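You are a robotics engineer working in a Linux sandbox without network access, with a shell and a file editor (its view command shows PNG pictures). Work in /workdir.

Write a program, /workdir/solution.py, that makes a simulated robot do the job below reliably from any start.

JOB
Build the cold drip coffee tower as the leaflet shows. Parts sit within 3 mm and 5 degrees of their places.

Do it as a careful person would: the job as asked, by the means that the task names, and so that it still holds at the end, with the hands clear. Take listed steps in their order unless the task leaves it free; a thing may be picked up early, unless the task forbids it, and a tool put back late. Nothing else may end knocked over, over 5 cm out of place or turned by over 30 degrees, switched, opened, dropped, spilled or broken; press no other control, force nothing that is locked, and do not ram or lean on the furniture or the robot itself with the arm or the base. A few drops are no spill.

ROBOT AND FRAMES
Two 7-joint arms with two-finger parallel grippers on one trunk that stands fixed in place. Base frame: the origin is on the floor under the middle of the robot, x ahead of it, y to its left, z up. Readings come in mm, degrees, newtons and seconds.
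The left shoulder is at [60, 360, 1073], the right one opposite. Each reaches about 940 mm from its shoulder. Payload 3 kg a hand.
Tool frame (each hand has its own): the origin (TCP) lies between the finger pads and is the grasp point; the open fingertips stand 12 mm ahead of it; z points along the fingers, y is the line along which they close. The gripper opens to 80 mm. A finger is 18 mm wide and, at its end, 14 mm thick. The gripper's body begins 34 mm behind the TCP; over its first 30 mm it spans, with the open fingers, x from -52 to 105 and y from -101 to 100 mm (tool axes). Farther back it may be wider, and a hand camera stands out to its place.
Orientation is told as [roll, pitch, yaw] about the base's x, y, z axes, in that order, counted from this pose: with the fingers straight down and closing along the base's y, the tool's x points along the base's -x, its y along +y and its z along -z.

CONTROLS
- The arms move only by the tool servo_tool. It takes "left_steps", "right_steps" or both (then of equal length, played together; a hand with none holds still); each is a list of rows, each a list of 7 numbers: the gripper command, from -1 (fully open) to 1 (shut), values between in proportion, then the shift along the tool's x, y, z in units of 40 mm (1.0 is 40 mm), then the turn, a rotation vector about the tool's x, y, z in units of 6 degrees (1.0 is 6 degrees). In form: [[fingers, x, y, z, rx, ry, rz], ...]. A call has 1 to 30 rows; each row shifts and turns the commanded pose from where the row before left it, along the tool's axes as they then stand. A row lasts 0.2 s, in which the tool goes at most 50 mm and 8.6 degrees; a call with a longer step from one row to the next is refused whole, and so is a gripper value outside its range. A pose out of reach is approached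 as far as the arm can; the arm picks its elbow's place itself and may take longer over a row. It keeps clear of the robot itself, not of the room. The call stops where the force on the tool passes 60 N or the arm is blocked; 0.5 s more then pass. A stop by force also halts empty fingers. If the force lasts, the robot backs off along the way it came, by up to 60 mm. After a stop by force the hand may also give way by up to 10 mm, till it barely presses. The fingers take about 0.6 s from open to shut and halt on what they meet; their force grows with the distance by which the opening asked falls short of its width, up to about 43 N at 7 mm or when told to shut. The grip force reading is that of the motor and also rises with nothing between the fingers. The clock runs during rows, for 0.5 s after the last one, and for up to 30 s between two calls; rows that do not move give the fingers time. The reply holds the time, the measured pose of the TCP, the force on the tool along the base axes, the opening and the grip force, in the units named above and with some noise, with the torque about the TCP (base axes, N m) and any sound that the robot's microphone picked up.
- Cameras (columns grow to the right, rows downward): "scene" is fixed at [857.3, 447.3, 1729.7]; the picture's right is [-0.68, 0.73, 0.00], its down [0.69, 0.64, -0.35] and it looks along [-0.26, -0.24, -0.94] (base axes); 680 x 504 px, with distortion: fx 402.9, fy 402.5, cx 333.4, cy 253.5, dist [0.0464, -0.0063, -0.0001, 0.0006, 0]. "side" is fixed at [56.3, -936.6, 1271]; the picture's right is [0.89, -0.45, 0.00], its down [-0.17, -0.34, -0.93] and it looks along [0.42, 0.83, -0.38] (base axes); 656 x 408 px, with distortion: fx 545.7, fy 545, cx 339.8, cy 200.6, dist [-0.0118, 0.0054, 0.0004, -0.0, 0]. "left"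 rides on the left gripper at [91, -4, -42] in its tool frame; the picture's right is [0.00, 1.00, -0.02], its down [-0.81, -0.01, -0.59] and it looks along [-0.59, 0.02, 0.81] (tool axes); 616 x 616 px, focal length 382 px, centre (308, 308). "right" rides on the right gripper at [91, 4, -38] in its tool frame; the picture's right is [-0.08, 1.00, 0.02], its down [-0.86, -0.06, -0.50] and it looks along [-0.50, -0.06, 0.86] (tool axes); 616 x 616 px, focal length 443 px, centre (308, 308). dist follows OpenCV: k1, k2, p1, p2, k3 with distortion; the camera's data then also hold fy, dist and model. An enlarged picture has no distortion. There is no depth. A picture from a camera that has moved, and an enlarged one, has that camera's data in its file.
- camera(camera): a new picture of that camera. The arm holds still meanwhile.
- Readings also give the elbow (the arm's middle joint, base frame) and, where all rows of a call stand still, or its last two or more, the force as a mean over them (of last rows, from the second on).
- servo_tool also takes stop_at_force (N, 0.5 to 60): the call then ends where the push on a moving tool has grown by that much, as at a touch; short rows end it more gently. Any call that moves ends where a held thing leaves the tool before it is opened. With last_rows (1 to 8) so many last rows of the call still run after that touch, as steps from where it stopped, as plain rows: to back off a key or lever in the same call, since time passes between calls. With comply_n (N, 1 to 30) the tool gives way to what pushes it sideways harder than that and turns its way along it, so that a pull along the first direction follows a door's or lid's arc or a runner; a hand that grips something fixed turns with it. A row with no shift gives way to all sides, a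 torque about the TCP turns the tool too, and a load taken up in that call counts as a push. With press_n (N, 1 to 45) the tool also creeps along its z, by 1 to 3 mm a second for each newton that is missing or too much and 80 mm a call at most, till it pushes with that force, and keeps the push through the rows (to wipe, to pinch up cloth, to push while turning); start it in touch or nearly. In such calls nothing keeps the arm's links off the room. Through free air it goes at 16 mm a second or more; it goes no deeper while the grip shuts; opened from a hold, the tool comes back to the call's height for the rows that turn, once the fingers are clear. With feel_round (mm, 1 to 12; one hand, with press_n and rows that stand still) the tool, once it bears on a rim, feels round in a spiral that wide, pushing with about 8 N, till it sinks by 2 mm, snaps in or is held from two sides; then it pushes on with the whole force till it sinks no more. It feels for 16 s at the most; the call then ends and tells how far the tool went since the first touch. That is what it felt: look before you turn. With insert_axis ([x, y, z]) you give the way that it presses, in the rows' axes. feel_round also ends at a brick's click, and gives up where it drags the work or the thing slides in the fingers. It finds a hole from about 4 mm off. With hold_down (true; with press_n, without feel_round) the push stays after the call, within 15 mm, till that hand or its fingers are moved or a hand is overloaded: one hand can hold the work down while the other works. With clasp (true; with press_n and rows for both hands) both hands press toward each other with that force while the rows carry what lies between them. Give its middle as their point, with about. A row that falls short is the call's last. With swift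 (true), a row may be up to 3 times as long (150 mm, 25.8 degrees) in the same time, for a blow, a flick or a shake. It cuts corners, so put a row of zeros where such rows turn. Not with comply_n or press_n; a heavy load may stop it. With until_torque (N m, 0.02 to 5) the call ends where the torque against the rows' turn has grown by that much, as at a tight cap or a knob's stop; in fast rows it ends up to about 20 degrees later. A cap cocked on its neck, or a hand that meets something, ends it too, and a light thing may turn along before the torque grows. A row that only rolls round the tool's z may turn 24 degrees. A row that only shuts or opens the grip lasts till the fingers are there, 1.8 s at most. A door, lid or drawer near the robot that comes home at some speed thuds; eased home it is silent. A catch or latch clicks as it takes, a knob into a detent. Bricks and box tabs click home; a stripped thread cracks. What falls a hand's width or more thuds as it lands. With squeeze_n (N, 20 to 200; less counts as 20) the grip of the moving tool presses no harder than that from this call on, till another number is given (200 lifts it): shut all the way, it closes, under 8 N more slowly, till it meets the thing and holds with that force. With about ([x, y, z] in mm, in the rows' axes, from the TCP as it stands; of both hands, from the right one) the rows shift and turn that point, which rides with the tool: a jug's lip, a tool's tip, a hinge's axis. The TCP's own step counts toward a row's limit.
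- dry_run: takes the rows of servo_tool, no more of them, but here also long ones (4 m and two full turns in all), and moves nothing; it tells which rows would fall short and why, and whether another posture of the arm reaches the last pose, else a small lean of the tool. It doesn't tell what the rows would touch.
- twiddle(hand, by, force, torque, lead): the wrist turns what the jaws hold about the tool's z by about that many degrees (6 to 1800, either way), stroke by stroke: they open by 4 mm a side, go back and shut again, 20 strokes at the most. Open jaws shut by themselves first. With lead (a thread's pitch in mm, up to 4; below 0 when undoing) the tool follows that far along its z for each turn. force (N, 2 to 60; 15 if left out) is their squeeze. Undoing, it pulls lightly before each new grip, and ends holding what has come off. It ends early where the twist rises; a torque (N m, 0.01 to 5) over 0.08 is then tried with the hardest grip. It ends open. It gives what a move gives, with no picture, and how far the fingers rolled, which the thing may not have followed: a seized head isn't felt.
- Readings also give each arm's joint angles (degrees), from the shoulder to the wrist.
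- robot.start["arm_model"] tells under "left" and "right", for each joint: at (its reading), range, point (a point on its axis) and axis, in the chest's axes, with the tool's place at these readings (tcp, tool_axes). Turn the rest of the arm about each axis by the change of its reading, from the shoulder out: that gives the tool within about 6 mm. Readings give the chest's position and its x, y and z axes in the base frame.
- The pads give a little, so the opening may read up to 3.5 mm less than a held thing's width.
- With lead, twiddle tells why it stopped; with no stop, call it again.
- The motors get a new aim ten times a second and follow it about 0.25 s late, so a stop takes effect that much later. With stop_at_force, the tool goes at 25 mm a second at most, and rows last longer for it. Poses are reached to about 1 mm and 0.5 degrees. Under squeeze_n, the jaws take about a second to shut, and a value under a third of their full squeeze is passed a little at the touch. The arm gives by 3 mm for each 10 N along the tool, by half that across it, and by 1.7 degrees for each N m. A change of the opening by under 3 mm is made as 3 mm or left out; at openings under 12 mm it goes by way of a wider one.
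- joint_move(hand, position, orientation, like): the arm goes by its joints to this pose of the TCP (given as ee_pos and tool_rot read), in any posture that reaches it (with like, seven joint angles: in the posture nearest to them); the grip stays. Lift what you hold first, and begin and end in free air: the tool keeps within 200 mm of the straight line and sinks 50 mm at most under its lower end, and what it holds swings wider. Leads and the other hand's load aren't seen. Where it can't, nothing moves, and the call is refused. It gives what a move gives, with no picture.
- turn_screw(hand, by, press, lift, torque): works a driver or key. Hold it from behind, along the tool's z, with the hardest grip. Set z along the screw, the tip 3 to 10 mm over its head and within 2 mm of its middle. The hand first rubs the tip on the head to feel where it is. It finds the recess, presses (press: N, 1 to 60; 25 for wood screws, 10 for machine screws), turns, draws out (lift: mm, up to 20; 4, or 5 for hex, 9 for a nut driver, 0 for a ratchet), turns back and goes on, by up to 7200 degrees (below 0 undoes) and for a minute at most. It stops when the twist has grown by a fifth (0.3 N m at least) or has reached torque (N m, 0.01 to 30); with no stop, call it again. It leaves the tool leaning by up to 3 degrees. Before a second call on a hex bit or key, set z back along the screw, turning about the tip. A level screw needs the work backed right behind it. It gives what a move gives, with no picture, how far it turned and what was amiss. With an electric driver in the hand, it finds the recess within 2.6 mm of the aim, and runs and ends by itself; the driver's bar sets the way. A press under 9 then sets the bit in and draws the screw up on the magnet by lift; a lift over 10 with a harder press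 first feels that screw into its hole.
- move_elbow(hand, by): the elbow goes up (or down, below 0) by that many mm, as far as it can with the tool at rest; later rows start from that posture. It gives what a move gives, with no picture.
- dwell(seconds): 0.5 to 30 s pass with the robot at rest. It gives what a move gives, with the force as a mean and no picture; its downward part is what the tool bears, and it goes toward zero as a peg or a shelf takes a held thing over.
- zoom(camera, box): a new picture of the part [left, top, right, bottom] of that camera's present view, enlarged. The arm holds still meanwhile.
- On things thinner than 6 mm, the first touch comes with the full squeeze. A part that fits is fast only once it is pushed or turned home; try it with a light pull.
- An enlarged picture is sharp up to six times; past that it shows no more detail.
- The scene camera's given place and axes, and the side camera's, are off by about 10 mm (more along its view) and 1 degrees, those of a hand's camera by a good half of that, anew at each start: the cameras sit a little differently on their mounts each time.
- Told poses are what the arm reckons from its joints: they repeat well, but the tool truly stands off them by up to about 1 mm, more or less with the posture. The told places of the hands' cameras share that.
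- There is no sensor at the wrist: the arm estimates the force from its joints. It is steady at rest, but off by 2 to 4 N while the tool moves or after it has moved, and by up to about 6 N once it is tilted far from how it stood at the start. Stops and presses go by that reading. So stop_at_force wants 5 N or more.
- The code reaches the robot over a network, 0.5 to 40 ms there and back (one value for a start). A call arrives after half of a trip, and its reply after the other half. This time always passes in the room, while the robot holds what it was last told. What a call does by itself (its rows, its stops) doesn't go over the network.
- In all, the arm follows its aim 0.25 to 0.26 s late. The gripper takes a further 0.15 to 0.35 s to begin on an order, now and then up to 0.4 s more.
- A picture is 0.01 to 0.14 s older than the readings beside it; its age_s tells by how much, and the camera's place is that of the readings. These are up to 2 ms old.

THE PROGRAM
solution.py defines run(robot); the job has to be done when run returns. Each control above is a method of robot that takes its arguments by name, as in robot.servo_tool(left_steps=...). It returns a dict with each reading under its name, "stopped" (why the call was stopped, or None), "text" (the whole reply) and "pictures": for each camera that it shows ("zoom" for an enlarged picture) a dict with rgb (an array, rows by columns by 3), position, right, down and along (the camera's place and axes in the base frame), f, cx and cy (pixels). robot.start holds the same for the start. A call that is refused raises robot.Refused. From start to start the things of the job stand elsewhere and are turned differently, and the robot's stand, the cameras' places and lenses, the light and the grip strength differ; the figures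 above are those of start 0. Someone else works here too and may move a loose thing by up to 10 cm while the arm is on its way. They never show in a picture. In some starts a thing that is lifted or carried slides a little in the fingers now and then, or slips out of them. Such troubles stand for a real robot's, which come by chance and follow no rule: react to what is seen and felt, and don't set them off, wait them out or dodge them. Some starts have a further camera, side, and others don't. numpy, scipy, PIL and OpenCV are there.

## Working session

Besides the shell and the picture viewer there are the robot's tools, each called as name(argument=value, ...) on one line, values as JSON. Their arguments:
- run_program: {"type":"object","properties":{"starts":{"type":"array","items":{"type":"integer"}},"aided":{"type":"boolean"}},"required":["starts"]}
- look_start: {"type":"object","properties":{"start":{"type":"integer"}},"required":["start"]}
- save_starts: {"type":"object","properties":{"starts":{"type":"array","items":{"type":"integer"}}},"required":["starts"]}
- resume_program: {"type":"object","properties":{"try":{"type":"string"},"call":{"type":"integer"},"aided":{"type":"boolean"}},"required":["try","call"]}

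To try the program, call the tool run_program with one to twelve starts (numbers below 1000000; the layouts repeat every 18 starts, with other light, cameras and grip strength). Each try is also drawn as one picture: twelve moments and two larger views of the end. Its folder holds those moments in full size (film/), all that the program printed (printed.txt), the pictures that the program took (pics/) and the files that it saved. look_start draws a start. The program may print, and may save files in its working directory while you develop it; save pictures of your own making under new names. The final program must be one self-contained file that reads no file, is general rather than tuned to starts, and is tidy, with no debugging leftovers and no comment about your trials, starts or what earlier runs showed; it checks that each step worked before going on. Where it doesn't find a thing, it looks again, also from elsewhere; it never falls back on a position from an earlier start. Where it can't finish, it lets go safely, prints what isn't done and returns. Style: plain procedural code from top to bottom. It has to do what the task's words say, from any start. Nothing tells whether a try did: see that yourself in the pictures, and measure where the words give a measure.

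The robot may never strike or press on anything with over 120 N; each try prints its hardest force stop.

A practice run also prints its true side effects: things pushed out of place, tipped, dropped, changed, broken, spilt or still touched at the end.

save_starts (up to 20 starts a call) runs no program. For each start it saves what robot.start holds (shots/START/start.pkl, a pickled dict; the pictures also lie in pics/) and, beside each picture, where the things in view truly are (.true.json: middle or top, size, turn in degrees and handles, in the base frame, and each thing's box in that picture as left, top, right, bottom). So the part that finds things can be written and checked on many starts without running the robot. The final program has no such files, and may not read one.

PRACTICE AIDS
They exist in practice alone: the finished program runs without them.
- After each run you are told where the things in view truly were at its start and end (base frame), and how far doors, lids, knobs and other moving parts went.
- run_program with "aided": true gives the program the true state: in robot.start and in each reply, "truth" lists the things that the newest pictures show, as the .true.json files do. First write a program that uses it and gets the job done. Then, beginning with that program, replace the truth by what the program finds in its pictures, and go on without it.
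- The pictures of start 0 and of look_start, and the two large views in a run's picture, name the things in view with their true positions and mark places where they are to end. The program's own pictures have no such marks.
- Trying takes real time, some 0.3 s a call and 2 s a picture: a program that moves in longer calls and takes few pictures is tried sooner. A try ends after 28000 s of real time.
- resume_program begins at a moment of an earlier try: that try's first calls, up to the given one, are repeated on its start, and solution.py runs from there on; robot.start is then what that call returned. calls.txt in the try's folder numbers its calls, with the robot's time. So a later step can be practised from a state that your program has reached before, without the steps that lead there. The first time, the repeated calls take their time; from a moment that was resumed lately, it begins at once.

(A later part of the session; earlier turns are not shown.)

```bash
cd /workdir && cat src/5_plan.py
```

```text
# ---------------------------------------------------------------------------------------------
# Choosing hands and grasps
# ---------------------------------------------------------------------------------------------

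# In the leaflet's order: the height of each part's seat over the table, the heights over that seat
# at which it enters a close fit, and the parts that it fits into.
STEPS = {
    "upright": SimpleNamespace(height=7.6, gates=[20.4], mates=["base"]),
    "carafe": SimpleNamespace(height=23.6, gates=[5], mates=["base", "upright"]),
    "pale shelf": SimpleNamespace(height=122.3, gates=[116.3, 96.3], mates=["upright"]),
    "grounds glass": SimpleNamespace(height=124.3, gates=[12], mates=["pale shelf"]),
    "shower screen": SimpleNamespace(height=166.3, gates=[20], mates=["grounds glass", "pale shelf"]),
    "dark shelf": SimpleNamespace(height=218.5, gates=[20], mates=["upright"]),
    "water tank": SimpleNamespace(height=220.5, gates=[12], mates=["dark shelf"]),
    "drip valve": SimpleNamespace(height=212.5, gates=[96, 16], mates=["water tank", "dark shelf"]),
    "tank lid": SimpleNamespace(height=301.5, gates=[39, 7], mates=["drip valve", "water tank", "dark shelf"]),
}

UPRIGHTS = ["first upright", "second upright"]
ORDER = UPRIGHTS + list(STEPS)[1:]

# How far the tool is lifted and drawn back just before a grasp, and after letting go.
NEAR, AWAY = (18, 8), (10, 80)

SLANTS, TILTS = range(-45, 46, 15), range(-90, 91, 15)


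def grasp(place, width, tilt, cost=0.0):
    """A grasp with the pads' middle at a place in the part's frame, closing along its y and tilted about it."""
    return SimpleNamespace(pose=place @ DOWN @ turn(y=tilt) @ shift(z=-3), width=width, cost=cost)


def pad_drop(tilt):
    """How far the lowest corner of a tilted pad lies under its middle."""
    return 9 * np.cos(np.radians(tilt)) + 8.75 * abs(np.sin(np.radians(tilt)))


def lying_grasps(holds):
    """Across a slim part as it lies on the table. A hold is its place, width, height over the table and cost."""
    return [grasp(shift(z=z * W.tall) @ turn(y=90) @ shift(z=pad_drop(tilt) + 1.2 - height * W.wide) @ turn(z=yaw),
                  width * W.wide, tilt, cost + (tilt / 50) ** 2)
            for z, width, height, cost in holds for yaw in (0, 180) for tilt in SLANTS]


def upright_grasps():
    """Across an upright, or by its faces."""
    across = lying_grasps(((65, 60, 6, 0.4), (95, 60, 6, 0), (135, 34, 6, 1), (195, 34, 6, 3)))
    return across + [grasp(shift(z=z * W.tall) @ turn(z=90), 12 * W.wide, tilt, cost)
                     for z, cost in ((100, 0), (145, 0.5), (205, 1)) for tilt in TILTS[::2]]


def shelf_grasps(kind):
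    """Across a shelf, from its hole to an end or a side, or by its faces."""
    hole, grasps = SHAPES[kind][0].holes[-1].a * W.wide, []
    for tilt in SLANTS:
        height, cost = pad_drop(tilt) + 1.2, (tilt / 50) ** 2
        grasps += [grasp(shift(x * W.wide, 0, height), 60 * W.wide, tilt, cost + abs(x) / 50) for x in (-68, -35, 0, 35, 68)]
        inner = np.sqrt(hole ** 2 - (8.75 / np.cos(np.radians(tilt))) ** 2)
        grasps += [grasp(turn(z=yaw) @ shift(0, side * (outer + inner) / 2, height), outer - inner, tilt, cost + 2.5)
                   for yaw, outer in ((90, 80 * W.wide), (0, 30 * W.wide)) for side in (-1, 1)]
    faces = ((73, 0, -30), (73, 0, 0), (73, 0, 30), (73, 23, 45), (-73, 23, 135),
             *itertools.product((-33, 33), (21,), (60, 90, 120)))
    return grasps + [grasp(shift(x * W.wide, y * W.wide, 7 * W.tall) @ turn(z=yaw) @ turn(y=90) @ turn(z=roll),
                           14 * W.tall, 0) for x, y, yaw in faces for roll in (-90, 90)]


def round_grasps(kind):
    """Across a round part, from above or from the side."""
    if kind == "shower screen":
        return [grasp(shift(z=20 * W.tall + pad_drop(tilt) - abs(tilt) / 15), 7 * W.wide, tilt, (tilt / 30) ** 2)
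                for tilt in SLANTS]
    if kind == "tank lid":
        return [grasp(shift(z=7.5 * W.tall + pad_drop(tilt)), 62 * W.wide, tilt, (tilt / 70) ** 2) for tilt in TILTS]
    holds = {"carafe": ((76, 48), (30, 60)), "grounds glass": ((52, 54), (24, 54)),
             "water tank": ((76, 62), (40, 62)), "drip valve": ((118, 12), (65, 6))}[kind]
    grasps = [grasp(shift(short * np.sign(tilt), 0, z * W.tall), width * W.wide, tilt, 0.5 * rank + short / 6)
              for rank, (z, width) in enumerate(holds) for tilt in TILTS
              for short in ((0, 2.5, 5) if kind == "carafe" and not rank and abs(tilt) > 40 else (0,))]
    return grasps + lying_grasps(((118, 12, 6.2, 1), (70, 6, 7.8, 1.5)) if kind == "drip valve" else ())


def overturned_grasps(kind):
    """Across a round part from below, for one that has fallen over."""
    z, width = {"carafe": (14, 60), "grounds glass": (21, 54), "shower screen": (1.5, 45), "water tank": (21, 62),
                "drip valve": (16, 10), "tank lid": (7.5, 62)}[kind]
    return [grasp(shift(z=z * W.tall), width * W.wide, 180 + tilt, 1) for tilt in TILTS]


def grasps_of(item):
    """The grasps in which the open hand clears the part itself."""
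    grasps = (upright_grasps() if item.kind == "upright" else
              shelf_grasps(item.kind) if item.kind.endswith("shelf") else round_grasps(item.kind))
    if item.solids[0].round and lean(item.pose) > 60:
        grasps += overturned_grasps(item.kind)
    spheres = np.hstack(hand_spheres("left", np.array([option.pose for option in grasps]), open_for(grasps)))
    clear = gaps(spheres, [moved(item, np.eye(4))]) > 1.5
    return [option for option, free in zip(grasps, clear) if free and option.width < 76]


def symmetries(kind, step=15):
    """The turns that leave a part as it is."""
    return np.array([turn(z=yaw) for yaw in range(0, 360, step if SHAPES[kind][0].round else 180)])


def open_for(grasps, spare=8):
    return np.array([min(max(option.width, 8) + spare, 80) for option in grasps])


def raised(poses, height, back=0.0):
    """Tool poses lifted and drawn back along the tool."""
    return shift(z=height) @ poses @ shift(z=-back)


def seat_of(name):
    return W.items["base"].pose @ shift(W.sides.get(name, 0) * SLOT * W.wide, 0, STEPS[W.items[name].kind].height * W.tall)


def over_seat(name):
    return W.items[name].pose[2, 3] - seat_of(name)[2, 3]


def on_tower(name):
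    """Whether a part is somewhere on the way down into its seat."""
    off = inverse(seat_of(name)) @ W.items[name].pose
    return length(off[:2, 3]) < 12 and -5 < off[2, 3] < hover_height(W.items[name].kind) and lean(off) < 20


def kit_without(*names):
    return [item for name, item in W.items.items() if name not in names]


def surroundings(*names):
    return kit_without(*names) + W.fixtures


def obstacles_for(hand, name):
    """What is in a hand's way while it handles a part and the other hand watches."""
    angles = W.post[other(hand)]
    return surroundings(name) + robot_things(other(hand), tool_at(other(hand), angles), angles, 80)


def best_turns(hand, grasps, turns, costs, ends):
    """For each grasp, the cheapest of its symmetric turns."""
    best = costs.reshape(len(grasps), -1).argmin(axis=1)
    return [SimpleNamespace(hand=hand, grasp=option, turn=turns[k], cost=costs[row * len(turns) + k] + option.cost / 2,
                            angles=ends[row * len(turns) + k]) for row, (option, k) in enumerate(zip(grasps, best))]


def pick_options(hand, name, grasps, places):
    """For each grasp, the best way to take a part with it, on the way to the posture in which it is placed."""
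    item = W.items[name]
    turns = symmetries(item.kind)
    tools = np.concatenate([item.pose @ turns @ option.pose for option in grasps])
    stations = ((0, 0), (3, 25), AWAY) if on_tower(name) else ((0, 0), (50, 0), NEAR, (45, 35))
    paths = np.stack([raised(tools, *station) for station in stations], axis=1)
    costs, ends = judge_paths(hand, paths, np.repeat(open_for(grasps), len(turns)), obstacles_for(hand, name))
    onward = np.repeat([move.angles if np.isfinite(move.cost) else EASY_POSTURE for move in places], len(turns), axis=0)
    return best_turns(hand, grasps, turns, costs + (span(ends, onward) / 120) ** 2, ends)


def hover_height(kind):
    return STEPS[kind].gates[0] * W.tall + 6


def place_options(hand, name, grasps, spot):
    """For each grasp, the best way to put a part into its seat, or down on a spot of the table if one is given."""
    item = W.items[name]
    turns = symmetries(item.kind)
    seat, hover = (seat_of(name), hover_height(item.kind)) if spot is None else (spot, 20)
    tools = np.concatenate([seat @ turns @ option.pose for option in grasps])
    stations = (0, 0), (3, 25), AWAY, (hover / 2, 0), (hover, 0), (hover + 10, 30), (hover + 25, 80)
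    paths = np.stack([raised(tools, *station) for station in stations], axis=1)
    openings = np.repeat(open_for(grasps, -2 if item.kind == "carafe" else 3), len(turns))
    costs, ends = judge_paths(hand, paths, openings, obstacles_for(hand, name))
    live, spheres = np.flatnonzero(np.isfinite(costs)), spheres_in([moved(item, seat)])
    for station in (-2, -1) if len(live) else ():
        load = carried(paths[live, station] @ inverse(tools[live]), spheres)
        costs[live] += tightness(gaps(load, surroundings(name)), 4) / 2
    return best_turns(hand, grasps, turns, costs, ends)


def cheapest(options, count):
    return sorted((option for option in options if np.isfinite(option.cost)), key=lambda option: option.cost)[:count]


def pairings(kind, giver, given, grasps):
    """For each grasp, its cheapest turn in which the other hand can take the part from the giver."""
    turns, taker = symmetries(kind, 45), other(giver)
    tools = np.concatenate([inverse(given.pose) @ turns @ option.pose for option in grasps])
    opening, openings = open_for([given])[0], np.repeat(open_for(grasps), len(turns))
    in_the_way = wrist_things(giver) + finger_things(-1, opening) + finger_things(1, opening)
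    gap = np.min([gaps(np.hstack(hand_spheres(taker, poses, openings)), in_the_way)
                  for poses in (tools, tools @ shift(z=-40), shift(z=40) @ tools)], axis=0)
    costs = 2 * tightness(gap, 4) + 4 * np.maximum(tools[:, 2, 2], 0) ** 2
    return best_turns(taker, grasps, turns, costs, tools)


def meeting(name, giver, given, taken):
    """Where in the air two hands best meet with these grasps: the giver's and the taker's postures and the cost."""
    item, taker, count = W.items[name], other(giver), 300
    level = item.solids[0].round and lean(item.pose) < 30
    rotations = Rotation.from_quat(W.random.normal(size=(count, 4)) * ((0, 0, 1, 1) if level else 1))
    places = W.random.uniform((450, -200, W.table + 110), (760, 260, W.table + 400), (3 * count, 3))
    places = places[np.argsort(peril(places) + W.random.uniform(0, 2.5, 3 * count))[:count]]
    poses = np.array([frame(rotation, place) for rotation, place in zip(rotations.as_matrix(), places)])
    poses = poses @ shift(*-ball(moved(item, np.eye(4)))[0])
    offers, takes = poses @ given.pose, poses @ taken.turn @ taken.grasp.pose
    opening = np.full(count, 80.0)
    giving = judge_paths(giver, np.stack([offers @ shift(z=-60), offers], axis=1), opening, surroundings(name))
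    taking = judge_paths(taker, np.stack([takes, takes @ shift(z=-60)], axis=1), opening, surroundings(name))
    found, costs = [], giving[0] + taking[0] + 2 * peril(places)
    for k in np.argsort(costs)[:5]:
        cost = costs[k]
        for first, second, angles, across in ((giver, taker, giving[1][k], taking[1][k]),
                                              (taker, giver, taking[1][k], giving[1][k])):
            body = robot_things(first, (offers if first == giver else takes)[k], angles, 80)
            cost += 2 * tightness(gaps(arm_spheres(second, across[None]), body), 15)[0]
        found.append(SimpleNamespace(**{**vars(taken), "cost": cost / 2, "offer": giving[1][k], "angles": taking[1][k]}))
    return min(found, key=lambda option: option.cost)


def plan(name, spot=None):
    """The cheapest way to get a part to its seat or a spot, as a pick, any handovers and the placing, and its cost."""
    item = W.items[name]
    grasps = grasps_of(item)
    picks, places, ways = {}, {}, []
    for hand in HANDS:
        own = [W.held[hand]] if hand in W.held else []
        places[hand] = place_options(hand, name, own + grasps, spot)
        picks[hand] = ([SimpleNamespace(hand=hand, grasp=option, cost=0.0) for option in own] if W.held else
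                       pick_options(hand, name, grasps, places[hand]))
        ways += zip(picks[hand], places[hand])

    def total(way):
        return sum(move.cost for move in way) + 1.5 * (len(way) - 2) if way else np.inf

    best = min(ways, key=total)
    if on_tower(name) and not W.held:
        return ((best[0], best[0]) if np.isfinite(total(best)) else ()), 0.0
    for handovers in (1, 2):
        if total(best) < 3 + 3 * handovers:
            break
        ways = []
        for hand in HANDS:
            ends = cheapest(places[other(hand) if handovers == 1 else hand], 14 if handovers == 1 else 4)
            backward = [pairings(item.kind, hand, end.grasp, grasps) for end in ends if handovers == 2]
            for pick in cheapest(picks[hand], 12 // handovers if ends else 0):
                if handovers == 1:
                    passes = pairings(item.kind, hand, pick.grasp, [end.grasp for end in ends])
                    ways += [(pick, taken, end) for taken, end in zip(passes, ends)]
                    continue
                passes = pairings(item.kind, hand, pick.grasp, grasps)
                ways += [(pick, taken, SimpleNamespace(hand=hand, grasp=end.grasp, turn=inverse(back.turn), cost=back.cost), end)
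                         for end, backs in zip(ends, backward) for taken, back in zip(passes, backs)]
        for way in sorted(ways, key=total)[:6]:
            if total(way) + handovers < total(best):
                met = [meeting(name, before.hand, before.grasp, taken) for before, taken in zip(way, way[1:-1])]
                for move, taken in zip(met, way[1:]):
                    move.cost += taken.cost
                best = min(best, (way[0], *met, way[-1]), key=total)
    return (best if np.isfinite(total(best)) else ()), total(best)


def cost_in_turn(name, pose):
    """What it will cost to install a part from a pose, once the parts before it are in place."""
    items, held = W.items, W.held
    W.items = {**items, **{key: moved(items[key], seat_of(key)) for key in ORDER[:ORDER.index(name)]}}
    W.items[name], W.held = moved(items[name], pose), {}
    cost = plan(name)[1]
    W.items, W.held = items, held
    return cost


def free_spots(name):
    """Poses in which a part could rest on the table, the roomiest first."""
    item = resting(W.items[name].kind, RESTS[W.items[name].kind][0])
    poses = np.array([shift(*cell) @ turn(z=W.random.uniform(0, 360)) @ item.pose
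                      for cell in W.random.choice(FLOOR_PLAN[W.inward > 30], 500)])
    spheres = carried(poses, spheres_in([moved(item, np.eye(4))]))
    room = np.minimum(gaps(spheres, surroundings(name)), (on_floor_plan(W.inward, spheres) - spheres[..., 3]).min(axis=1))
    spots = []
    for k in np.argsort(-room):
        if room[k] > 12 and all(length(poses[k, :3, 3] - spot[:3, 3]) > 40 for spot in spots):
            spots.append(poses[k])
    return spots[:14]


def plan_relay(name, cost):
    """A spot on the table by way of which a part is installed for less than this cost, and the way there."""
    best = None, ()
    for onward, spot in sorted(((cost_in_turn(name, spot), spot) for spot in free_spots(name)), key=lambda pair: pair[0]):
        if onward + 4 < cost:
            way, there = plan(name, spot)
            if there + onward + 3 < cost:
                cost, best = there + onward + 3, (spot, way)
    return best


def order_uprights():
    """Name the uprights, and give them their slots, in the order that is easiest."""
    lying, choices = [W.items[name] for name in UPRIGHTS], []
    for pair, side in itertools.product((lying, lying[::-1]), (-1, 1)):
        W.items.update(zip(UPRIGHTS, pair))
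        W.sides = dict(zip(UPRIGHTS, (side, -side)))
        choices.append((sum(min(cost_in_turn(name, W.items[name].pose), 30) for name in UPRIGHTS), pair, W.sides))
    _, pair, W.sides = min(choices, key=lambda choice: choice[0])
    W.items.update(zip(UPRIGHTS, pair))
```

```bash
cd /workdir && cat src/6_moves.py
```

```text
# ---------------------------------------------------------------------------------------------
# Moving and looking
# ---------------------------------------------------------------------------------------------

class Setback(Exception):
    """A step went wrong in a way that another attempt may mend."""


def command(control, **arguments):
    """Run a control, keep its readings and move held parts along. Tells whether it was stopped."""
    W.reply = getattr(W.robot, control)(**arguments)
    stopped = W.reply["stopped"] or ""
    for hand, hold in W.held.items():
        W.items[hold.name] = moved(W.items[hold.name], tool_now(hand) @ inverse(hold.pose))
        if W.reply[hand + "_gripper_width"] < 1 or "left the tool" in stopped:
            raise Setback(f"the {W.held.pop(hand).name} slipped out of the fingers")
    return bool(stopped)


def set_opening(hand, opening):
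    W.grip[hand] = float(np.clip(1 - opening / 40, -1, 1))
    command("servo_tool", **{hand + "_steps": [[W.grip[hand], 0, 0, 0, 0, 0, 0]] * 4})


def glide(hand, target, step=12.0, force=None):
    """Move the tool straight to a pose, by so much a row. Tells whether it met something on the way."""
    start = tool_now(hand)
    way, spin = target[:3, 3] - start[:3, 3], turn_between(start, target)
    count = int(max(length(way) / step, length(spin) / 2)) + 1
    rows = [np.r_[W.grip[hand], way @ (start @ turn(*spin * k / count))[:3, :3] / count / 40, spin / count / 6].tolist()
            for k in range(count)]
    guard = {"stop_at_force": force} if force else {}
    return any(command("servo_tool", **{hand + "_steps": rows[k:k + 30]}, **guard) for k in range(0, count, 30))


def settle(hand, target):
    """Bring the tool exactly to a pose close by. The joints stick and slip, so each correction is a partial one."""
    for _ in range(6):
        tool = tool_now(hand)
        way, spin = target[:3, 3] - tool[:3, 3], turn_between(tool, target)
        if length(way * (1, 1, 0.4)) < 0.3 and length(spin) < 0.2:
            break
        share = 1.0 if length(way) > 1.2 or length(spin) > 0.7 else 0.6
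        glide(hand, shift(*share * way) @ tool @ turn(*share * spin), 4)


def feel_down(hand):
    """Press a held part lightly on the rim on which it has landed, and feel round for the opening."""
    command("servo_tool", **{hand + "_steps": [[W.grip[hand], 0, 0, 0, 0, 0, 0]] * 5}, press_n=8, feel_round=4,
            insert_axis=(-UP @ tool_now(hand)[:3, :3]).tolist())


def swing(hand, angles):
    """Move an arm by its joints to a posture. Tells whether the robot took the order."""
    tool = tool_at(hand, angles)
    with warnings.catch_warnings():
        warnings.simplefilter("ignore")  # At a pitch of 90 degrees, any split between roll and yaw will do.
        orientation = Rotation.from_matrix((tool @ DOWN)[:3, :3]).as_euler("xyz", degrees=True)
    try:
        if command("joint_move", hand=hand, position=tool[:3, 3].tolist(), orientation=orientation.tolist(),
                   like=angles.tolist()):
            raise Setback("the arm was stopped on its way")
    except W.robot.Refused:
        return False
    return True


def travel(hand, goal):
    """Take an arm through free air to a posture."""
    obstacles = surroundings(*(hold.name for hold in W.held.values() if hold.hand == hand)) + robot_now(other(hand))
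    for _ in range(5):
        if is_at(hand, goal):
            return
        for angles in find_route(hand, goal, obstacles):
            if not swing(hand, angles):
                break
    raise Setback("there is no free route")


def look(camera, spot=None, radius=None):
    """A view from a camera: all that it sees, or enlarged to a sphere round a spot."""
    lens, whole = W.lens[camera], spot is None
    size = np.array(lens["rgb"].shape[1::-1])
    if not whole:
        local = apply(inverse(tool_now(camera) @ mount(camera) if camera in HANDS else W.scene), [spot])[0]
        local[2] = max(local[2], 1)
        half = max(lens["f"] * radius * length(local) / local[2] ** 2, size[0] / 12)
        middle = np.clip(lens["f"] * local[:2] / local[2] + (lens["cx"], lens["cy"]), half, size - half)
        whole = half > 0.45 * size.min()
    if whole and camera in HANDS:
        return make_view(W.robot.camera(camera=camera)["pictures"][camera], camera)
    corners = np.r_[0, 0, size] if whole else np.r_[middle - half, middle + half].astype(int)
    return make_view(W.robot.zoom(camera=camera, box=corners.tolist())["pictures"]["zoom"], camera)


def viewpoint(hand, eyes, spot, dislike, obstacles):
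    """The best posture in which a hand's camera looks from one of the eye points at a spot, or None."""
    along = unit(spot - eyes)
    right = unit(np.cross(W.random.normal(size=eyes.shape), along))
    cameras = np.array([frame(np.c_[x, np.cross(z, x), z], eye) for x, z, eye in zip(right, along, eyes)])
    tools = cameras @ turn(x=-6) @ inverse(mount(hand))
    costs, angles = judge_paths(hand, tools[:, None], np.full(len(tools), 80.0), obstacles)
    costs = costs + dislike(tools[:, :3, 3])
    return angles[costs.argmin()] if np.isfinite(costs.min()) else None


def choose_posts():
    """For each hand, a posture out of the way from which it watches the tower."""
    tower = W.items["base"].pose[:3, 3] + 170 * UP
    for hand, side in zip(HANDS, (1, -1)):
        def in_the_way(places):
            return (np.maximum(380 - length((places - tower)[:, :2]), 0) / 40 + np.maximum(places[:, 0] - 380, 0) / 100
                    + np.maximum(330 - side * places[:, 1], 0) / 100)

        eyes = W.random.uniform((280, 220, W.table + 280), (500, 440, W.table + 480), (400, 3)) * (1, side, 1)
        W.post[hand] = viewpoint(hand, eyes, tower, in_the_way, surroundings())


def room_limits():
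    """The robot's own stand, and the left side of the room beyond the kit: a wall, a door and its lever."""
    edge = max(550, 160 + max(ball(item)[0][1] for item in W.items.values()))
    stand = [thing([drum(110, 600, 1180)], shift(60, side * 360)) for side in (-1, 1)]
    return stand + [thing([box(90, 120, 0, 1900), box(190, 520, 0, 760)], shift()),
                    thing([box(400, 100, 0, 2000)], shift(900, edge + 90)),
                    thing([box(900, 100, 0, 2000)], shift(480, edge + 50) @ turn(z=12) @ shift(y=100)),
                    thing([box(140, 100, 190, 380)], shift(410, edge + 80, W.table))]
```

```bash
cd /workdir && cat src/8_job.py
```

```text
# ---------------------------------------------------------------------------------------------
# The job
# ---------------------------------------------------------------------------------------------

# Offsets at which a close fit is tried, and how many setbacks are borne.
PECKS = [(0, 0), (0, 0), (1.5, 1), (-1.5, 1), (0, -2), (-3, -1), (3, -1), (0, 3.5)]
PATIENCE = 12
AWKWARD = 12


def grip(name, move):
    """Close on a part, and tell from the opening whether it is held."""
    set_opening(move.hand, 0)
    if not -4.5 < W.reply[move.hand + "_gripper_width"] - move.grasp.width < 3.5:
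        set_opening(move.hand, open_for([move.grasp])[0])
        return False
    W.held[move.hand] = SimpleNamespace(**vars(move.grasp), name=name, hand=move.hand)
    return True


def let_go(hand, lift, back):
    set_opening(hand, open_for([W.held.pop(hand)], 5)[0])
    glide(hand, raised(tool_now(hand), lift, back), 6)


def pick(name, move):
    """Take a part, looking at it twice on the way in, and lift it unless it is on the tower."""
    hand, item, in_tower = move.hand, W.items[name], on_tower(name)
    leaning = abs(lean(item.pose) - np.array(RESTS[item.kind])).min() > 0.5
    spread = [2, 2, 0.6, leaning, leaning, 2 * (20 < lean(item.pose) < 160 or not item.solids[0].round)]
    set_opening(hand, open_for([move.grasp], 5 if in_tower else 8)[0])
    travel(hand, move.angles)
    command("dwell", seconds=0.5)
    start = tool_now(hand)
    for station, step in (((3, 25) if in_tower else NEAR, 5), ((0, 0), 2)):
        seen = refit([look(hand, ball(item)[0], ball(item)[1] + 30)], name, spread)
        target = raised(W.items[name].pose @ move.turn @ move.grasp.pose, *station)
        if not seen or misfit(name, item.pose)[0] > 10 or glide(hand, target, step, force=6):
            glide(hand, start, 6)
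            raise Setback(f"the {name} is not where it was")
    if not grip(name, move):
        glide(hand, start, 6)
        raise Setback(f"the fingers missed the {name}")
    if not in_tower:
        glide(hand, raised(tool_now(hand), 50), 4)


def hand_over(name, move):
    taker, giver = move.hand, other(move.hand)
    travel(giver, move.offer)
    command("dwell", seconds=0.5)
    sight_held(giver)
    set_opening(taker, open_for([move.grasp], 12)[0])
    travel(taker, move.angles)
    command("dwell", seconds=0.5)
    refit([look(taker)], name, [2, 2, 2, 0.5, 0.5, 0.5], tool_now(taker))
    target = W.items[name].pose @ move.turn @ move.grasp.pose
    glide(taker, raised(target, 0, 35), 5, force=7)
    if glide(taker, target, 3, force=7) or not grip(name, move):
        glide(taker, raised(target, 0, 60))
        raise Setback(f"the other hand missed the {name}")
    let_go(giver, 0, 60)
    travel(giver, W.post[giver])


def sight_held(hand):
    """Measure how a part sits in the fingers. Where it has slid far, the way ahead has to be planned anew."""
    name = W.held[hand].name
    before = W.items[name].pose
    refit([look(hand)], name, PLAY, tool_now(hand))
    if max(misfit(name, before)) > 6:
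        raise Setback(f"the {name} has slid in the fingers")


def line_up(name, move, offset):
    """Bring a held part to an offset from its seat, looking and correcting until it is there."""
    for _ in range(4):
        sight_joint(name, move.hand)
        goal = seat_of(name) @ shift(*offset) @ move.turn
        if max(misfit(name, tool_now(move.hand) @ inverse(move.grasp.pose))) > 7:
            raise Setback(f"the {name} has slid in the fingers")
        if max(misfit(name, goal)) < 3:
            return settle(move.hand, goal @ W.held[move.hand].pose)
        glide(move.hand, goal @ W.held[move.hand].pose, 5, force=8)
    raise Setback(f"the {name} does not come over its seat")


def enter(name, move, gate):
    """Ease a held part into a close fit. Where it lands on the rim, feel for the way in, or else begin anew."""
    hand = move.hand
    for x, y in PECKS:
        line_up(name, move, (x, y, gate + 3.5))
        above = tool_now(hand)
        if not glide(hand, raised(above, -12), 0.5, force=7) or over_seat(name) < max(gate - 7, 0.35 * gate):
            return
        rim = over_seat(name)
        feel_down(hand)
        if over_seat(name) < max(gate - 7, 0.65 * gate) or (gate < 10 and over_seat(name) < rim - 2.5):
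            return correct(W.built, shift(*(W.items[name].pose - seat_of(name))[:2, 3]))
        glide(hand, raised(tool_now(hand), gate + 4 - over_seat(name)), 3)
    raise Setback(f"the {name} does not go into its seat")


def insert(name, move):
    """Lower a held part through its close fits until the seat bears it, and see that it is there."""
    hand = move.hand
    for gate in W.tall * np.array(STEPS[W.items[name].kind].gates):
        if over_seat(name) > max(gate - 7, 0.35 * gate):
            enter(name, move, gate)
    for _ in range(3):
        seated = raised(tool_now(hand), -over_seat(name))
        if over_seat(name) > 1.5 and (over_seat(name) < 4 or not glide(hand, raised(seated, 3), 3, force=7)):
            glide(hand, raised(seated, -6), 0.5, force=5)
        sight_joint(name, hand)
        note("before release", name, move)
        if over_seat(name) < 3.3:
            return
        settle(hand, shift(z=over_seat(name) + 1.5) @ seat_of(name) @ move.turn @ W.held[hand].pose)
    raise Setback(f"the {name} sticks above its seat")


def place(name, move):
    hand = move.hand
    if not on_tower(name):
        travel(hand, move.angles)
        command("dwell", seconds=0.5)
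    try:
        insert(name, move)
    except Setback:
        if hand in W.held:
            glide(hand, raised(tool_now(hand), max(hover_height(W.items[name].kind) - over_seat(name), 0)), 4, force=12)
        glide(hand, raised(tool_now(hand), 25, 80), 5, force=12)
        raise
    let_go(hand, *AWAY)
    sight_joint(name, hand)
    note("after release", name, move)
    distance, angle = misfit(name, seat_of(name) @ move.turn)
    if distance > 3.5 or angle > 4:
        raise Setback(f"the {name} sits askew")


def lay_down(name, move, spot):
    hand = move.hand
    travel(hand, move.angles)
    command("dwell", seconds=0.5)
    sight_held(hand)
    target = spot @ move.turn @ W.held[hand].pose
    if glide(hand, raised(target, 30), 5, force=7) or glide(hand, raised(target, 6), 3, force=7):
        glide(hand, raised(tool_now(hand), 50))
        raise Setback(f"there is no room to put the {name} down")
    glide(hand, raised(target, -6), 0.5, force=5)
    let_go(hand, 25, 50)
    W.items[name] = moved(W.items[name], spot)


def fetch(name, way):
    """Get a part into the hand and the grasp in which it is to be placed."""
    if not way:
        raise Setback(f"no free way was found for the {name}")
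    travel(other(way[0].hand), W.post[other(way[0].hand)])
    if not W.held:
        pick(name, way[0])
    for move in way[1:-1]:
        hand_over(name, move)


def relay(name, cost):
    """Move a part that is awkward to install from where it is to a better spot. Tells whether it did."""
    spot, way = plan_relay(name, cost) if cost > AWKWARD else (None, ())
    if way:
        fetch(name, way)
        lay_down(name, way[-1], spot)
    return bool(way)


def install(name):
    if W.held or not is_seated(name):
        way, cost = plan(name)
        if relay(name, cost):
            way, cost = plan(name)
        fetch(name, way)
        place(name, way[-1])
    W.items[name] = moved(W.items[name], seat_of(name))
    W.built.append(name)


def make_way(name):
    """Move a part early if it will be awkward to take once the tower has grown."""
    costs = [cost_in_turn(name, shift(x, y) @ W.items[name].pose) for x, y in ((3, 0), (-2, 3), (-2, -3))]
    if not relay(name, np.inf if W.held else np.mean(costs)) and W.held:
        raise Setback(f"no spot was found for the {name}")


def is_seated(name):
    distance, angle = misfit(name, seat_of(name))
    return distance < 3 and angle < 4


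def take_stock(name):
    """After a setback, see where the tower and the part at hand now are."""
    stand_back()
    base = W.items["base"]
    views = [look(camera, ball(base)[0], 200) for camera in (*HANDS, "scene") if camera not in W.held]
    seen = best_fit(views, [W.items[key] for key in W.built], kit_without(*W.built), sliding("base", 3, 2))
    if seen.share > SEEN:
        correct(W.built, seen.items[0].pose @ inverse(base.pose))
    else:
        search("base")
    if not W.held:
        search(name)


def build():
    """Install the parts in the leaflet's order, taking stock and trying again after each setback."""
    tasks, setbacks, unsure = [*itertools.product([make_way], ORDER[4:]), *itertools.product([install], ORDER)], 0, False
    while tasks:
        task, name = tasks[0]
        try:
            if unsure:
                take_stock(name)
            task(name)
            tasks, unsure = tasks[1:], False
        except Setback as setback:
            print("Setback:", setback)
            setbacks, unsure = setbacks + 1, True
            if setbacks > PATIENCE:
                return


def withdraw():
    """Put down whatever is still held, and take the hands clear."""
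    for hand, hold in list(W.held.items()):
        try:
            if not relay(hold.name, np.inf):
                raise Setback(f"no spot was found for the {hold.name}")
        except Setback:
            for holder in list(W.held):
                glide(holder, raised(tool_now(holder), W.table - tool_now(holder)[2, 3]), 3, force=6)
                let_go(holder, 25, 50)
    stand_back()


def begin(robot):
    vars(W).clear()
    W.robot, W.reply, W.random, W.lens = robot, robot.start, np.random.default_rng(0), robot.start["pictures"]
    W.arms, W.items, W.held, W.post, W.post_aim, W.told_mount, W.built = {}, {}, {}, {}, {}, {}, ["base"]
    W.grip, W.trim = {hand: -1.0 for hand in HANDS}, {hand: np.zeros(13) for hand in HANDS}
    W.scene, W.table = camera_pose(W.lens["scene"]), 0.0
    for hand in HANDS:
        learn_arm(hand, robot.start)
        W.told_mount[hand] = inverse(tool_now(hand)) @ camera_pose(W.lens[hand])


def run(robot):
    begin(robot)
    try:
        survey()
        order_uprights()
        build()
        withdraw()
    except Setback as setback:
        print("Setback:", setback)
    missing = [name for name in ORDER if name not in W.built]
    print("Not done: " + ", ".join(missing) if missing else "The tower is built.")
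```

```bash
cd /workdir && cat src/7_sight.py src/dev.py
```

```text
# ---------------------------------------------------------------------------------------------
# Keeping track of where things are
# ---------------------------------------------------------------------------------------------

# The left hand's survey poses, which the right hand mirrors: x, y, height, roll, pitch and yaw.
SURVEY = [(540, 300, 0, 0, 5, 15), (690, 300, -20, 5, 14, 0), (670, 280, -30, 15, 0, -65),
          (540, 70, 0, 0, -18, 0), (620, 80, -20, 0, 12, 0), (620, -10, -30, -20, 0, 55)]

# How far a part may have moved in the fingers, and the share of its edges from which a thing counts as seen.
PLAY = [1.6, 0.5, 1.6, 0.8, 2.5, 0.8]
SEEN = 0.35


def swing_to(hand, position, orientation):
    tool = frame(Rotation.from_euler("xyz", orientation, degrees=True).as_matrix(), position) @ DOWN
    angles = angles_now(hand)[None]
    for _ in range(2):
        angles = solve(hand, tool[None], angles, ease=0.3)[0]
    swing(hand, angles[0])


def aim_scene_camera():
    """Find the table's colour in the scene camera, and that camera's true pose from the parts that it shows."""
    parts = kit_without()
    middles = np.array([ball(item)[0] for item in parts])
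    view = look("scene")
    table = W.random.dirichlet(np.full(len(parts), 0.2), (60, 60)) @ middles
    colours, seen = plan_layers([view], on_level(table[..., :2], W.table), lambda view: view.rgb)
    W.white["scene"] = np.median(colours[seen > 0], axis=0)
    pivot = shift(*middles.mean(axis=0))
    for spread in ([14, 14, 12, 0.3, 0.3, 0.8], [3, 3, 8, 0.8, 0.8, 0.3]):
        seen = max((fit([view], parts, [], spread, pivot) for _ in range(2)), key=lambda result: result.share)
        W.scene = view.pose = inverse(motion_of(seen.change, pivot)) @ view.pose


def aim_post_camera(hand):
    """Find from the parts that it shows how a hand's camera is truly aimed at its post."""
    view = look(hand)
    seen = fit([view], kit_without(), [], [1, 1, 1, 0.4, 0.4, 0.3], view.pose)
    W.post_aim[hand] = inverse(motion_of(seen.change * (seen.share > SEEN), view.pose))


def distance_to(mask):
    """Signed distances on the floor plan to the marked cells."""
    if not mask.any():
        return np.full(mask.shape, 1000.0)
    return FLOOR_CELL * (ndimage.distance_transform_edt(~mask) - ndimage.distance_transform_edt(mask))


def chart_room(views):
    """Chart the patch that the kit covers, the doubtful room beside and behind it, and any coloured clutter."""
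    kit, ground = kit_without(), on_level(FLOOR_PLAN, W.table + 50)
    edges = np.vstack([apply(item.pose, outline(solid, UP, 10)[0]) for item in kit for solid in item.solids])[:, :2]
    rim = ConvexHull(edges).equations
    W.inward = -(FLOOR_PLAN @ rim[:, :2].T + rim[:, 2]).max(axis=2)
    furnished = FLOOR_PLAN[..., 0] > edges[:, 0].min()
    front = np.cumsum(W.inward > 0, axis=0) < (W.inward > 0).any(axis=0)
    W.to_doubt = distance_to(furnished & ~front & (W.inward < -50))
    layers, seen = plan_layers(views, ground)
    for view, free in zip(views, seen):
        eye = view.pose[:3, 3]
        bare = (render(kit + W.fixtures, eye, unit(ground.reshape(-1, 3) - eye))[1] == 1).all(axis=1)
        free *= ndimage.binary_erosion(bare.reshape(free.shape))
    coloured = plan_picture(length(layers[..., 1:]) > 0.14 + 0.3 * layers[..., 0], seen) > 0.5
    W.to_clutter = distance_to(furnished & ~front & ndimage.binary_opening(coloured, np.ones((2, 2))))


def survey():
    """Look over the table with both hands, and find the kit and what stands round it."""
    height, views = np.mean([tool_now(hand)[2, 3] for hand in HANDS]) + 90, []
    swing_to("right", (400, -360, height), (0, 0, 0))
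    for hand, side in SIDES.items():
        set_opening(hand, 54)
        for x, y, z, roll, pitch, yaw in SURVEY:
            swing_to(hand, (x, 80 + side * y, height + z), (side * roll, pitch, side * yaw))
            command("dwell", seconds=0.6)
            views.append(look(hand))
        swing_to(hand, (400, side * 360, height), (0, 0, 0))
    marks = calibrate(views)
    find_table(views)
    measure_kit(views)
    W.fixtures = [find_leaflet(marks)]
    for name in ["base", *UPRIGHTS, "pale shelf", "dark shelf", "valve holder", "tank lid", "grounds glass",
                 "water tank", "carafe", "shower screen"]:
        kind = "upright" if name in UPRIGHTS else name
        W.items[name] = locate(views, kind, kit_without(), RESTS[kind][0]).items[0]
    W.items["drip valve"] = part("drip valve", W.items["valve holder"].pose @ shift(z=4 * W.tall))
    chart_room(views)
    W.fixtures += room_limits()
    choose_posts()
    for hand in HANDS:
        travel(hand, W.post[hand])
    command("dwell", seconds=0.6)
    aim_scene_camera()
    for hand in HANDS:
        aim_post_camera(hand)


def misfit(name, pose):
    """How far a part's middle is from where it would be in a pose, and by what angle it is turned from it."""
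    item = W.items[name]
    angle = lean(inverse(pose) @ item.pose) if item.solids[0].round else length(turn_between(pose, item.pose))
    return length(ball(item)[0] - ball(moved(item, pose))[0]), angle


def correct(names, motion):
    """Move what is believed of things."""
    W.items.update({name: moved(W.items[name], motion @ W.items[name].pose) for name in names})
    for hand, hold in W.held.items():
        hold.pose = inverse(W.items[hold.name].pose) @ tool_now(hand)


def refit(views, name, spread, pivot=None, beyond=0.0):
    """Set a part where the views show it, if that is beyond so much from where it was. Tells whether they do."""
    seen = best_fit(views, [W.items[name]], kit_without(name), spread, pivot)
    if seen.share > SEEN and max(misfit(name, seen.items[0].pose)) >= beyond:
        correct([name], seen.items[0].pose @ inverse(W.items[name].pose))
    return seen.share > SEEN


def sight_joint(name, hand):
    """Measure a part against the tower with all three cameras.

    Each camera is a little off, so a view is trusted mainly for how the two lie to each other in it.
    """
    item, step = W.items[name], STEPS[W.items[name].kind]
    gate = seat_of(name) @ shift(z=step.gates[-1] * W.tall * (over_seat(name) > 8))
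    middle, across = ball(item)[0], max(max(solid.a, solid.b) for solid in item.solids)
    spot, radius = (middle + gate[:3, 3]) / 2, length(middle - gate[:3, 3]) / 2 + max(across, 35) + 30
    views = [look(camera, spot, radius) for camera in (hand, other(hand), "scene")]
    pivot, play = (tool_now(hand), PLAY) if hand in W.held else (shift(*middle), [2.5] * 6)
    refit(views[:1], name, play, pivot, beyond=4)
    mates = [key for key in W.built if W.items[key].kind in step.mates and key != name]
    normal, pull = np.diag(np.r_[3, 3, 1.5, 0.01, 0.01, 1.5, play, [0.7] * 3, [2.0] * 6] ** -2.0), np.zeros(21)
    for body, (label, names, centre, spread) in enumerate((("tower", mates, gate, [3, 3, 2, 0, 0, 1.5]),
                                                           (name, [name], pivot, [2.2, 2.2, 2.2, 1.5, 1.5, 1]))):
        fits = [fit([view], [W.items[key] for key in names], kit_without(*names), spread, centre) for view in views]
        clear = [seen.share > SEEN and seen.count > 15 for seen in fits]
        if not any(clear) and max(seen.count for seen in fits) > 60 and not (body and hand in W.held):
            raise Setback(f"the {label} is not where it should be")
        for number in np.flatnonzero(clear):
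            seen, mix = fits[number], np.eye(6, 21, 6 * body)
            mix[:3, 12 + 3 * number:15 + 3 * number] = centre[:3, :3].T
            ray = np.r_[(inverse(centre) @ views[number].pose)[:3, 3], 0, 0, 0]
            doubt = np.eye(6) * (0.2 / seen.share) ** 2 + np.outer(ray, ray) * 0.012 ** 2
            soften = mix.T @ np.linalg.inv(np.eye(6) + seen.normal[:6, :6] @ doubt)
            normal, pull = normal + soften @ seen.normal[:6, :6] @ mix, pull + soften @ seen.pull[:6]
    change = np.linalg.solve(normal, pull)
    correct([key for key in W.built if key != name], motion_of(change[:6], gate))
    correct([name], motion_of(change[6:12], pivot))


def stand_back():
    """Take the empty hands to their posts, and open them so that their cameras see past the fingers."""
    for hand in sorted(HANDS, key=lambda hand: -tool_now(hand)[2, 3]):
        if hand not in W.held:
            travel(hand, W.post[hand])
            set_opening(hand, 80)


def look_at(spot, earlier):
    """A view of a spot by an empty hand, from a side from which the earlier views do not show it."""
    hand = max((hand for hand in HANDS if hand not in W.held), key=lambda hand: SIDES[hand] * (spot[1] - 50))
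    if not W.held:
        travel(other(hand), W.post[other(hand)])
    eyes = spot + W.random.uniform(260, 340, (300, 1)) * unit(W.random.normal((-0.3, 0, 1), (0.45, 0.55, 0), (300, 3)))
    sides, obstacles = unit(eyes - spot), surroundings() + robot_now(other(hand))
    stale = sum(np.exp(-4 * length(sides - unit(view.pose[:3, 3] - spot)) ** 2) for view in earlier)
    in_front = [item for item in obstacles if length(ball(item)[0] - spot) > 20]
    hidden = np.isfinite(render(in_front, spot + 10 * UP, sides)[0])
    angles = viewpoint(hand, eyes, spot, lambda places: 4 * stale + 6 * hidden, obstacles)
    if angles is not None:
        travel(hand, angles)
        command("dwell", seconds=0.5)
    return look(hand)


def squared(name, item):
    """A part in the pose, of those that look alike, that is nearest to its seat's or has a level y axis."""
    if item.solids[0].round and 20 < lean(item.pose) < 160:
        level = unit(np.cross(UP, item.pose[:3, 2]))
        return moved(item, frame(np.c_[np.cross(level, item.pose[:3, 2]), level, item.pose[:3, 2]], item.pose[:3, 3]))
    return moved(item, min(item.pose @ symmetries(item.kind, 1), key=lambda pose: length(turn_between(seat_of(name), pose))))


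def likeliest(views, name, guesses):
    """The best fit of a part near one of the guessed poses or anywhere on the table, perhaps leaning on something."""
    item, others = W.items[name], kit_without(name)
    starts = [locate(views, item.kind, others, side) for side in RESTS[item.kind]]
    starts += [fit(views, [moved(item, pose)], others, [spread] * 6) for pose in guesses for spread in (2, 8)]
    fits = [fit(views, start.items, others, [1.5] * 6) for start in starts]
    return max(fits, key=merit)


def search(name):
    """Look for a part round where it was last, and then all over the table, until it is clearly seen."""
    item, views = W.items[name], [look("scene")]
    guesses = [item.pose, seat_of(name)] if name in ORDER else [item.pose]
    guesses += [W.items["valve holder"].pose @ shift(z=4 * W.tall)] * (name == "drip valve")
    spots = [ball(item)[0][:2]] * 2 + [W.random.choice(FLOOR_PLAN[W.inward > 0]) for _ in range(5)]
    for spot in spots:
        views.append(look_at(np.r_[spot, W.table + 20], views))
        found = likeliest(views[:1] + views[1:][-3:], name, guesses).items[0]
        views.append(look_at(ball(found)[0], views))
        seen = likeliest(views[:1] + views[-2:], name, guesses + [found.pose])
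        if seen.share > 0.5 and seen.count > 60 and length(ball(seen.items[0])[0] - ball(found)[0]) < 80:
            pose = squared(name, seen.items[0]).pose if name in ORDER else seen.items[0].pose
            return correct(W.built if name == "base" else [name], pose @ inverse(item.pose))
    raise Setback(f"the {name} is nowhere to be seen")




# ---- dev wrapper
import pickle as _pk, time as _tm, sys as _sys, traceback as _tb, copy as _cp
np.set_printoptions(suppress=True, precision=1, linewidth=200, legacy='1.25')
_L = dict(fits=[], pics=0, states=[], path=[])
def _wrap(name):
    def deco(f):
        g = globals()[name]; globals()[name] = lambda *a, **k: f(g, *a, **k)
    return deco
def _strip(v): return SimpleNamespace(**{k: x for k, x in vars(v).items() if k not in ('rgb', 'features', 'free')})
@_wrap('look')
def _(g, *a, **k):
    v = g(*a, **k); v.n = _L['pics']; _L['pics'] += 1; _L.setdefault('views', []).append(_strip(v)); _L['views'][-1].reply = {k: x for k, x in W.reply.items() if k not in ('pictures', 'text', 'arm_model')}; return v
@_wrap('fit')
def _(g, views, items, others, spread, pivot=None):
    r = g(views, items, others, spread, pivot)
    if W.post and _sys._getframe(2).f_code.co_name not in ('locate', '<listcomp>', '<genexpr>') or _sys._getframe(3).f_code.co_name == 'sight_joint':
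        _L['fits'].append(([_strip(v) for v in views], items, list(others), spread, pivot, r.items))
        print('   fit#%d' % (len(_L['fits']) - 1), items[0].kind, [v.camera[0] + str(v.n) for v in views], 'sh %.2f n %d' % (r.share, r.count), r.change[:6])
    return r
@_wrap('command')
def _(g, c, **k):
    try: return g(c, **k)
    finally: _logc(c)
def _logc(c):
    _L['path'].append((c, W.reply['clock'], [angles_now(h) for h in HANDS], [W.reply[h + '_gripper_width'] for h in HANDS], [W.reply[h + '_ft_force'] for h in HANDS], [W.reply[h + '_torque'] for h in HANDS]))
    x = ' '.join(l for l in W.reply['text'].split('\n') if not l.startswith(('left_', 'right_', 'chest', 'clock', 'hardest', 'stops so')) and 'joints allow' not in l)
    if x and 'changed by as much as was asked' not in x or 'sound' in x: print('   !', c, W.reply['clock'], x[:250])
    _L['path'][-1] += (x,)
@_wrap('glide')
def _(g, hand, target, step=12.0, force=None):
    a = tool_now(hand); f = np.array(W.reply[hand + '_ft_force']); r = g(hand, target, step, force); b = tool_now(hand)
    if _sys._getframe(2).f_code.co_name != 'settle': print('   glide', hand[0], W.reply['clock'], _sys._getframe(2).f_code.co_name, (target - a)[:3, 3], 'left', (target - b)[:3, 3], '%.1f' % length(turn_between(b, target)), 'dF', W.reply[hand + '_ft_force'] - f, 'w', W.reply[hand + '_gripper_width'], 'HIT' * r)
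    return r
@_wrap('swing')
def _(g, hand, q):
    r = g(hand, q)
    if W.post: print('   swing', hand[0], W.reply['clock'], tool_now(hand)[:3, 3].round(), q.round(), 'dq %.0f' % abs(q - angles_now(hand)).max(), 'w', W.reply[hand + '_gripper_width'], '' if r else 'REFUSED')
    return r
@_wrap('grip')
def _(g, name, move):
    r = g(name, move); print('   grip', name, '%.1f' % move.grasp.width, W.reply[move.hand + '_gripper_width'], W.reply[move.hand + '_gripper_force'], r); return r
def _desc(m):
    p = m.grasp.pose; return '%s[%d,%d,%d t%d %s w%d]%.1f' % (m.hand[0], *p[:3, 3], 180.4 - lean(p), '^' if p[2, 0] > .01 else 'v' if p[2, 0] < -.01 else '-', m.grasp.width, m.cost)
def _state(): return _cp.deepcopy({k: v for k, v in vars(W).items() if k not in ('robot', 'arms', 'reply', 'lens', 'inward', 'to_doubt', 'to_clutter')} | {'reply': {k: v for k, v in W.reply.items() if k != 'pictures'}})
for _n in ('pick', 'hand_over', 'place', 'lay_down'):
    @_wrap(_n)
    def _(g, name, move, *a, _n=_n):
        _L['states'].append((_n, name, move, _state()))
        print(_n.upper(), name, _desc(move), 't', W.reply['clock'], 'state', len(_L['states']) - 1, 'call', W.robot.n); return g(name, move, *a)
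def _true(name):
    it = W.items[name]; c = ball(it)[0]
    T = [t for t in _L.get('truth', []) if it.kind in t['name']]
    return min(T, key=lambda t: length(t['centre'] - c)) if T else None
def note(tag, name, move):
    seat = seat_of(name) @ move.turn; it = W.items[name]; t = _true(name); b = _true('base')
    print(' ', tag, name, 'off', (ball(it)[0] - ball(moved(it, seat))[0]) @ W.items['base'].pose[:3, :3], 'ang %.1f' % misfit(name, seat)[1],
          '' if not (t and b) else ('TRUE err', ball(it)[0] - t['centre'], 'tilt', t['tilt'], 'foot %.1f' % ((t['foot_top_z'][0] - b['foot_top_z'][0]) / _L['tall'])))
class _Robot:
    def __init__(s, r): s.r = r; s.start = r.start; s.Refused = r.Refused; s.n = 0
    def __getattr__(s, k):
        def f(**a):
            o = getattr(s.r, k)(**a); s.n += 1
            if k in ('camera', 'zoom') and o.get('truth'):
                T = o['truth']['things'] if isinstance(o['truth'], dict) else o['truth']
                _L.setdefault('truths', {})[_L['pics']] = T
                _L['truth'] = T + [t for t in _L.get('truth', []) if t['name'] not in [u['name'] for u in T]]
                for t in T:
                    if 'upright' in t['name']: _L['tall'] = max(t['size']) / 231
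            return o
        return f
@_wrap('survey')
def _(g):
    g(); print('SURVEY table %.1f wide %.3f tall %.3f' % (W.table, W.wide, W.tall), {k[:8]: ball(v)[0][:2].round().tolist() for k, v in W.items.items()})
@_wrap('run')
def _(g, robot):
    import io, contextlib
    out = io.StringIO()
    with contextlib.redirect_stdout(out):
        try: g(_Robot(robot))
        except Exception: print('CRASH', _tb.format_exc())
    open('dev.txt', 'w').write(out.getvalue()); _L['end'] = _state(); _L['room'] = {k: getattr(W, k, None) for k in ('inward', 'to_doubt', 'to_clutter', 'lens')}
    _L['start'] = {k: v for k, v in robot.start.items() if k != 'pictures'}
    _pk.dump(_L, open('dev.pkl', 'wb'))
    print([l[:110] for l in out.getvalue().split('\n') if l and not l.startswith((' ', 'PICK', 'HAND_', 'PLACE', 'SURVEY', 'before', 'after'))][-5:])
PATIENCE = 4
@_wrap('sight_joint')
def _(g, name, hand):
    a = (inverse(seat_of(name)) @ W.items[name].pose)[:3, 3]; g(name, hand); b = inverse(seat_of(name)) @ W.items[name].pose
    print('   joint', a, '->', b[:3, 3], 'lean %.1f' % lean(b))

@_wrap('feel_down')
def _(g, hand):
    a = tool_now(hand); g(hand); print('   FEEL', (tool_now(hand) - a)[:3, 3], W.reply['clock'])
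@_wrap('likeliest')
def _(g, views, name, guesses):
    _L.setdefault('searches', []).append(([_strip(v) for v in views], name, guesses, _state(), _L.get('truth')))
    r = g(views, name, guesses); t = _true(name)
    print('   LIKELIEST#%d' % (len(_L['searches']) - 1), name, [v.camera[0] + str(v.n) for v in views], 'sh %.2f n %d' % (r.share, r.count), ball(r.items[0])[0], 'lean %.0f' % lean(r.items[0].pose), t and (t['centre'], t['tilt'])); return r
```

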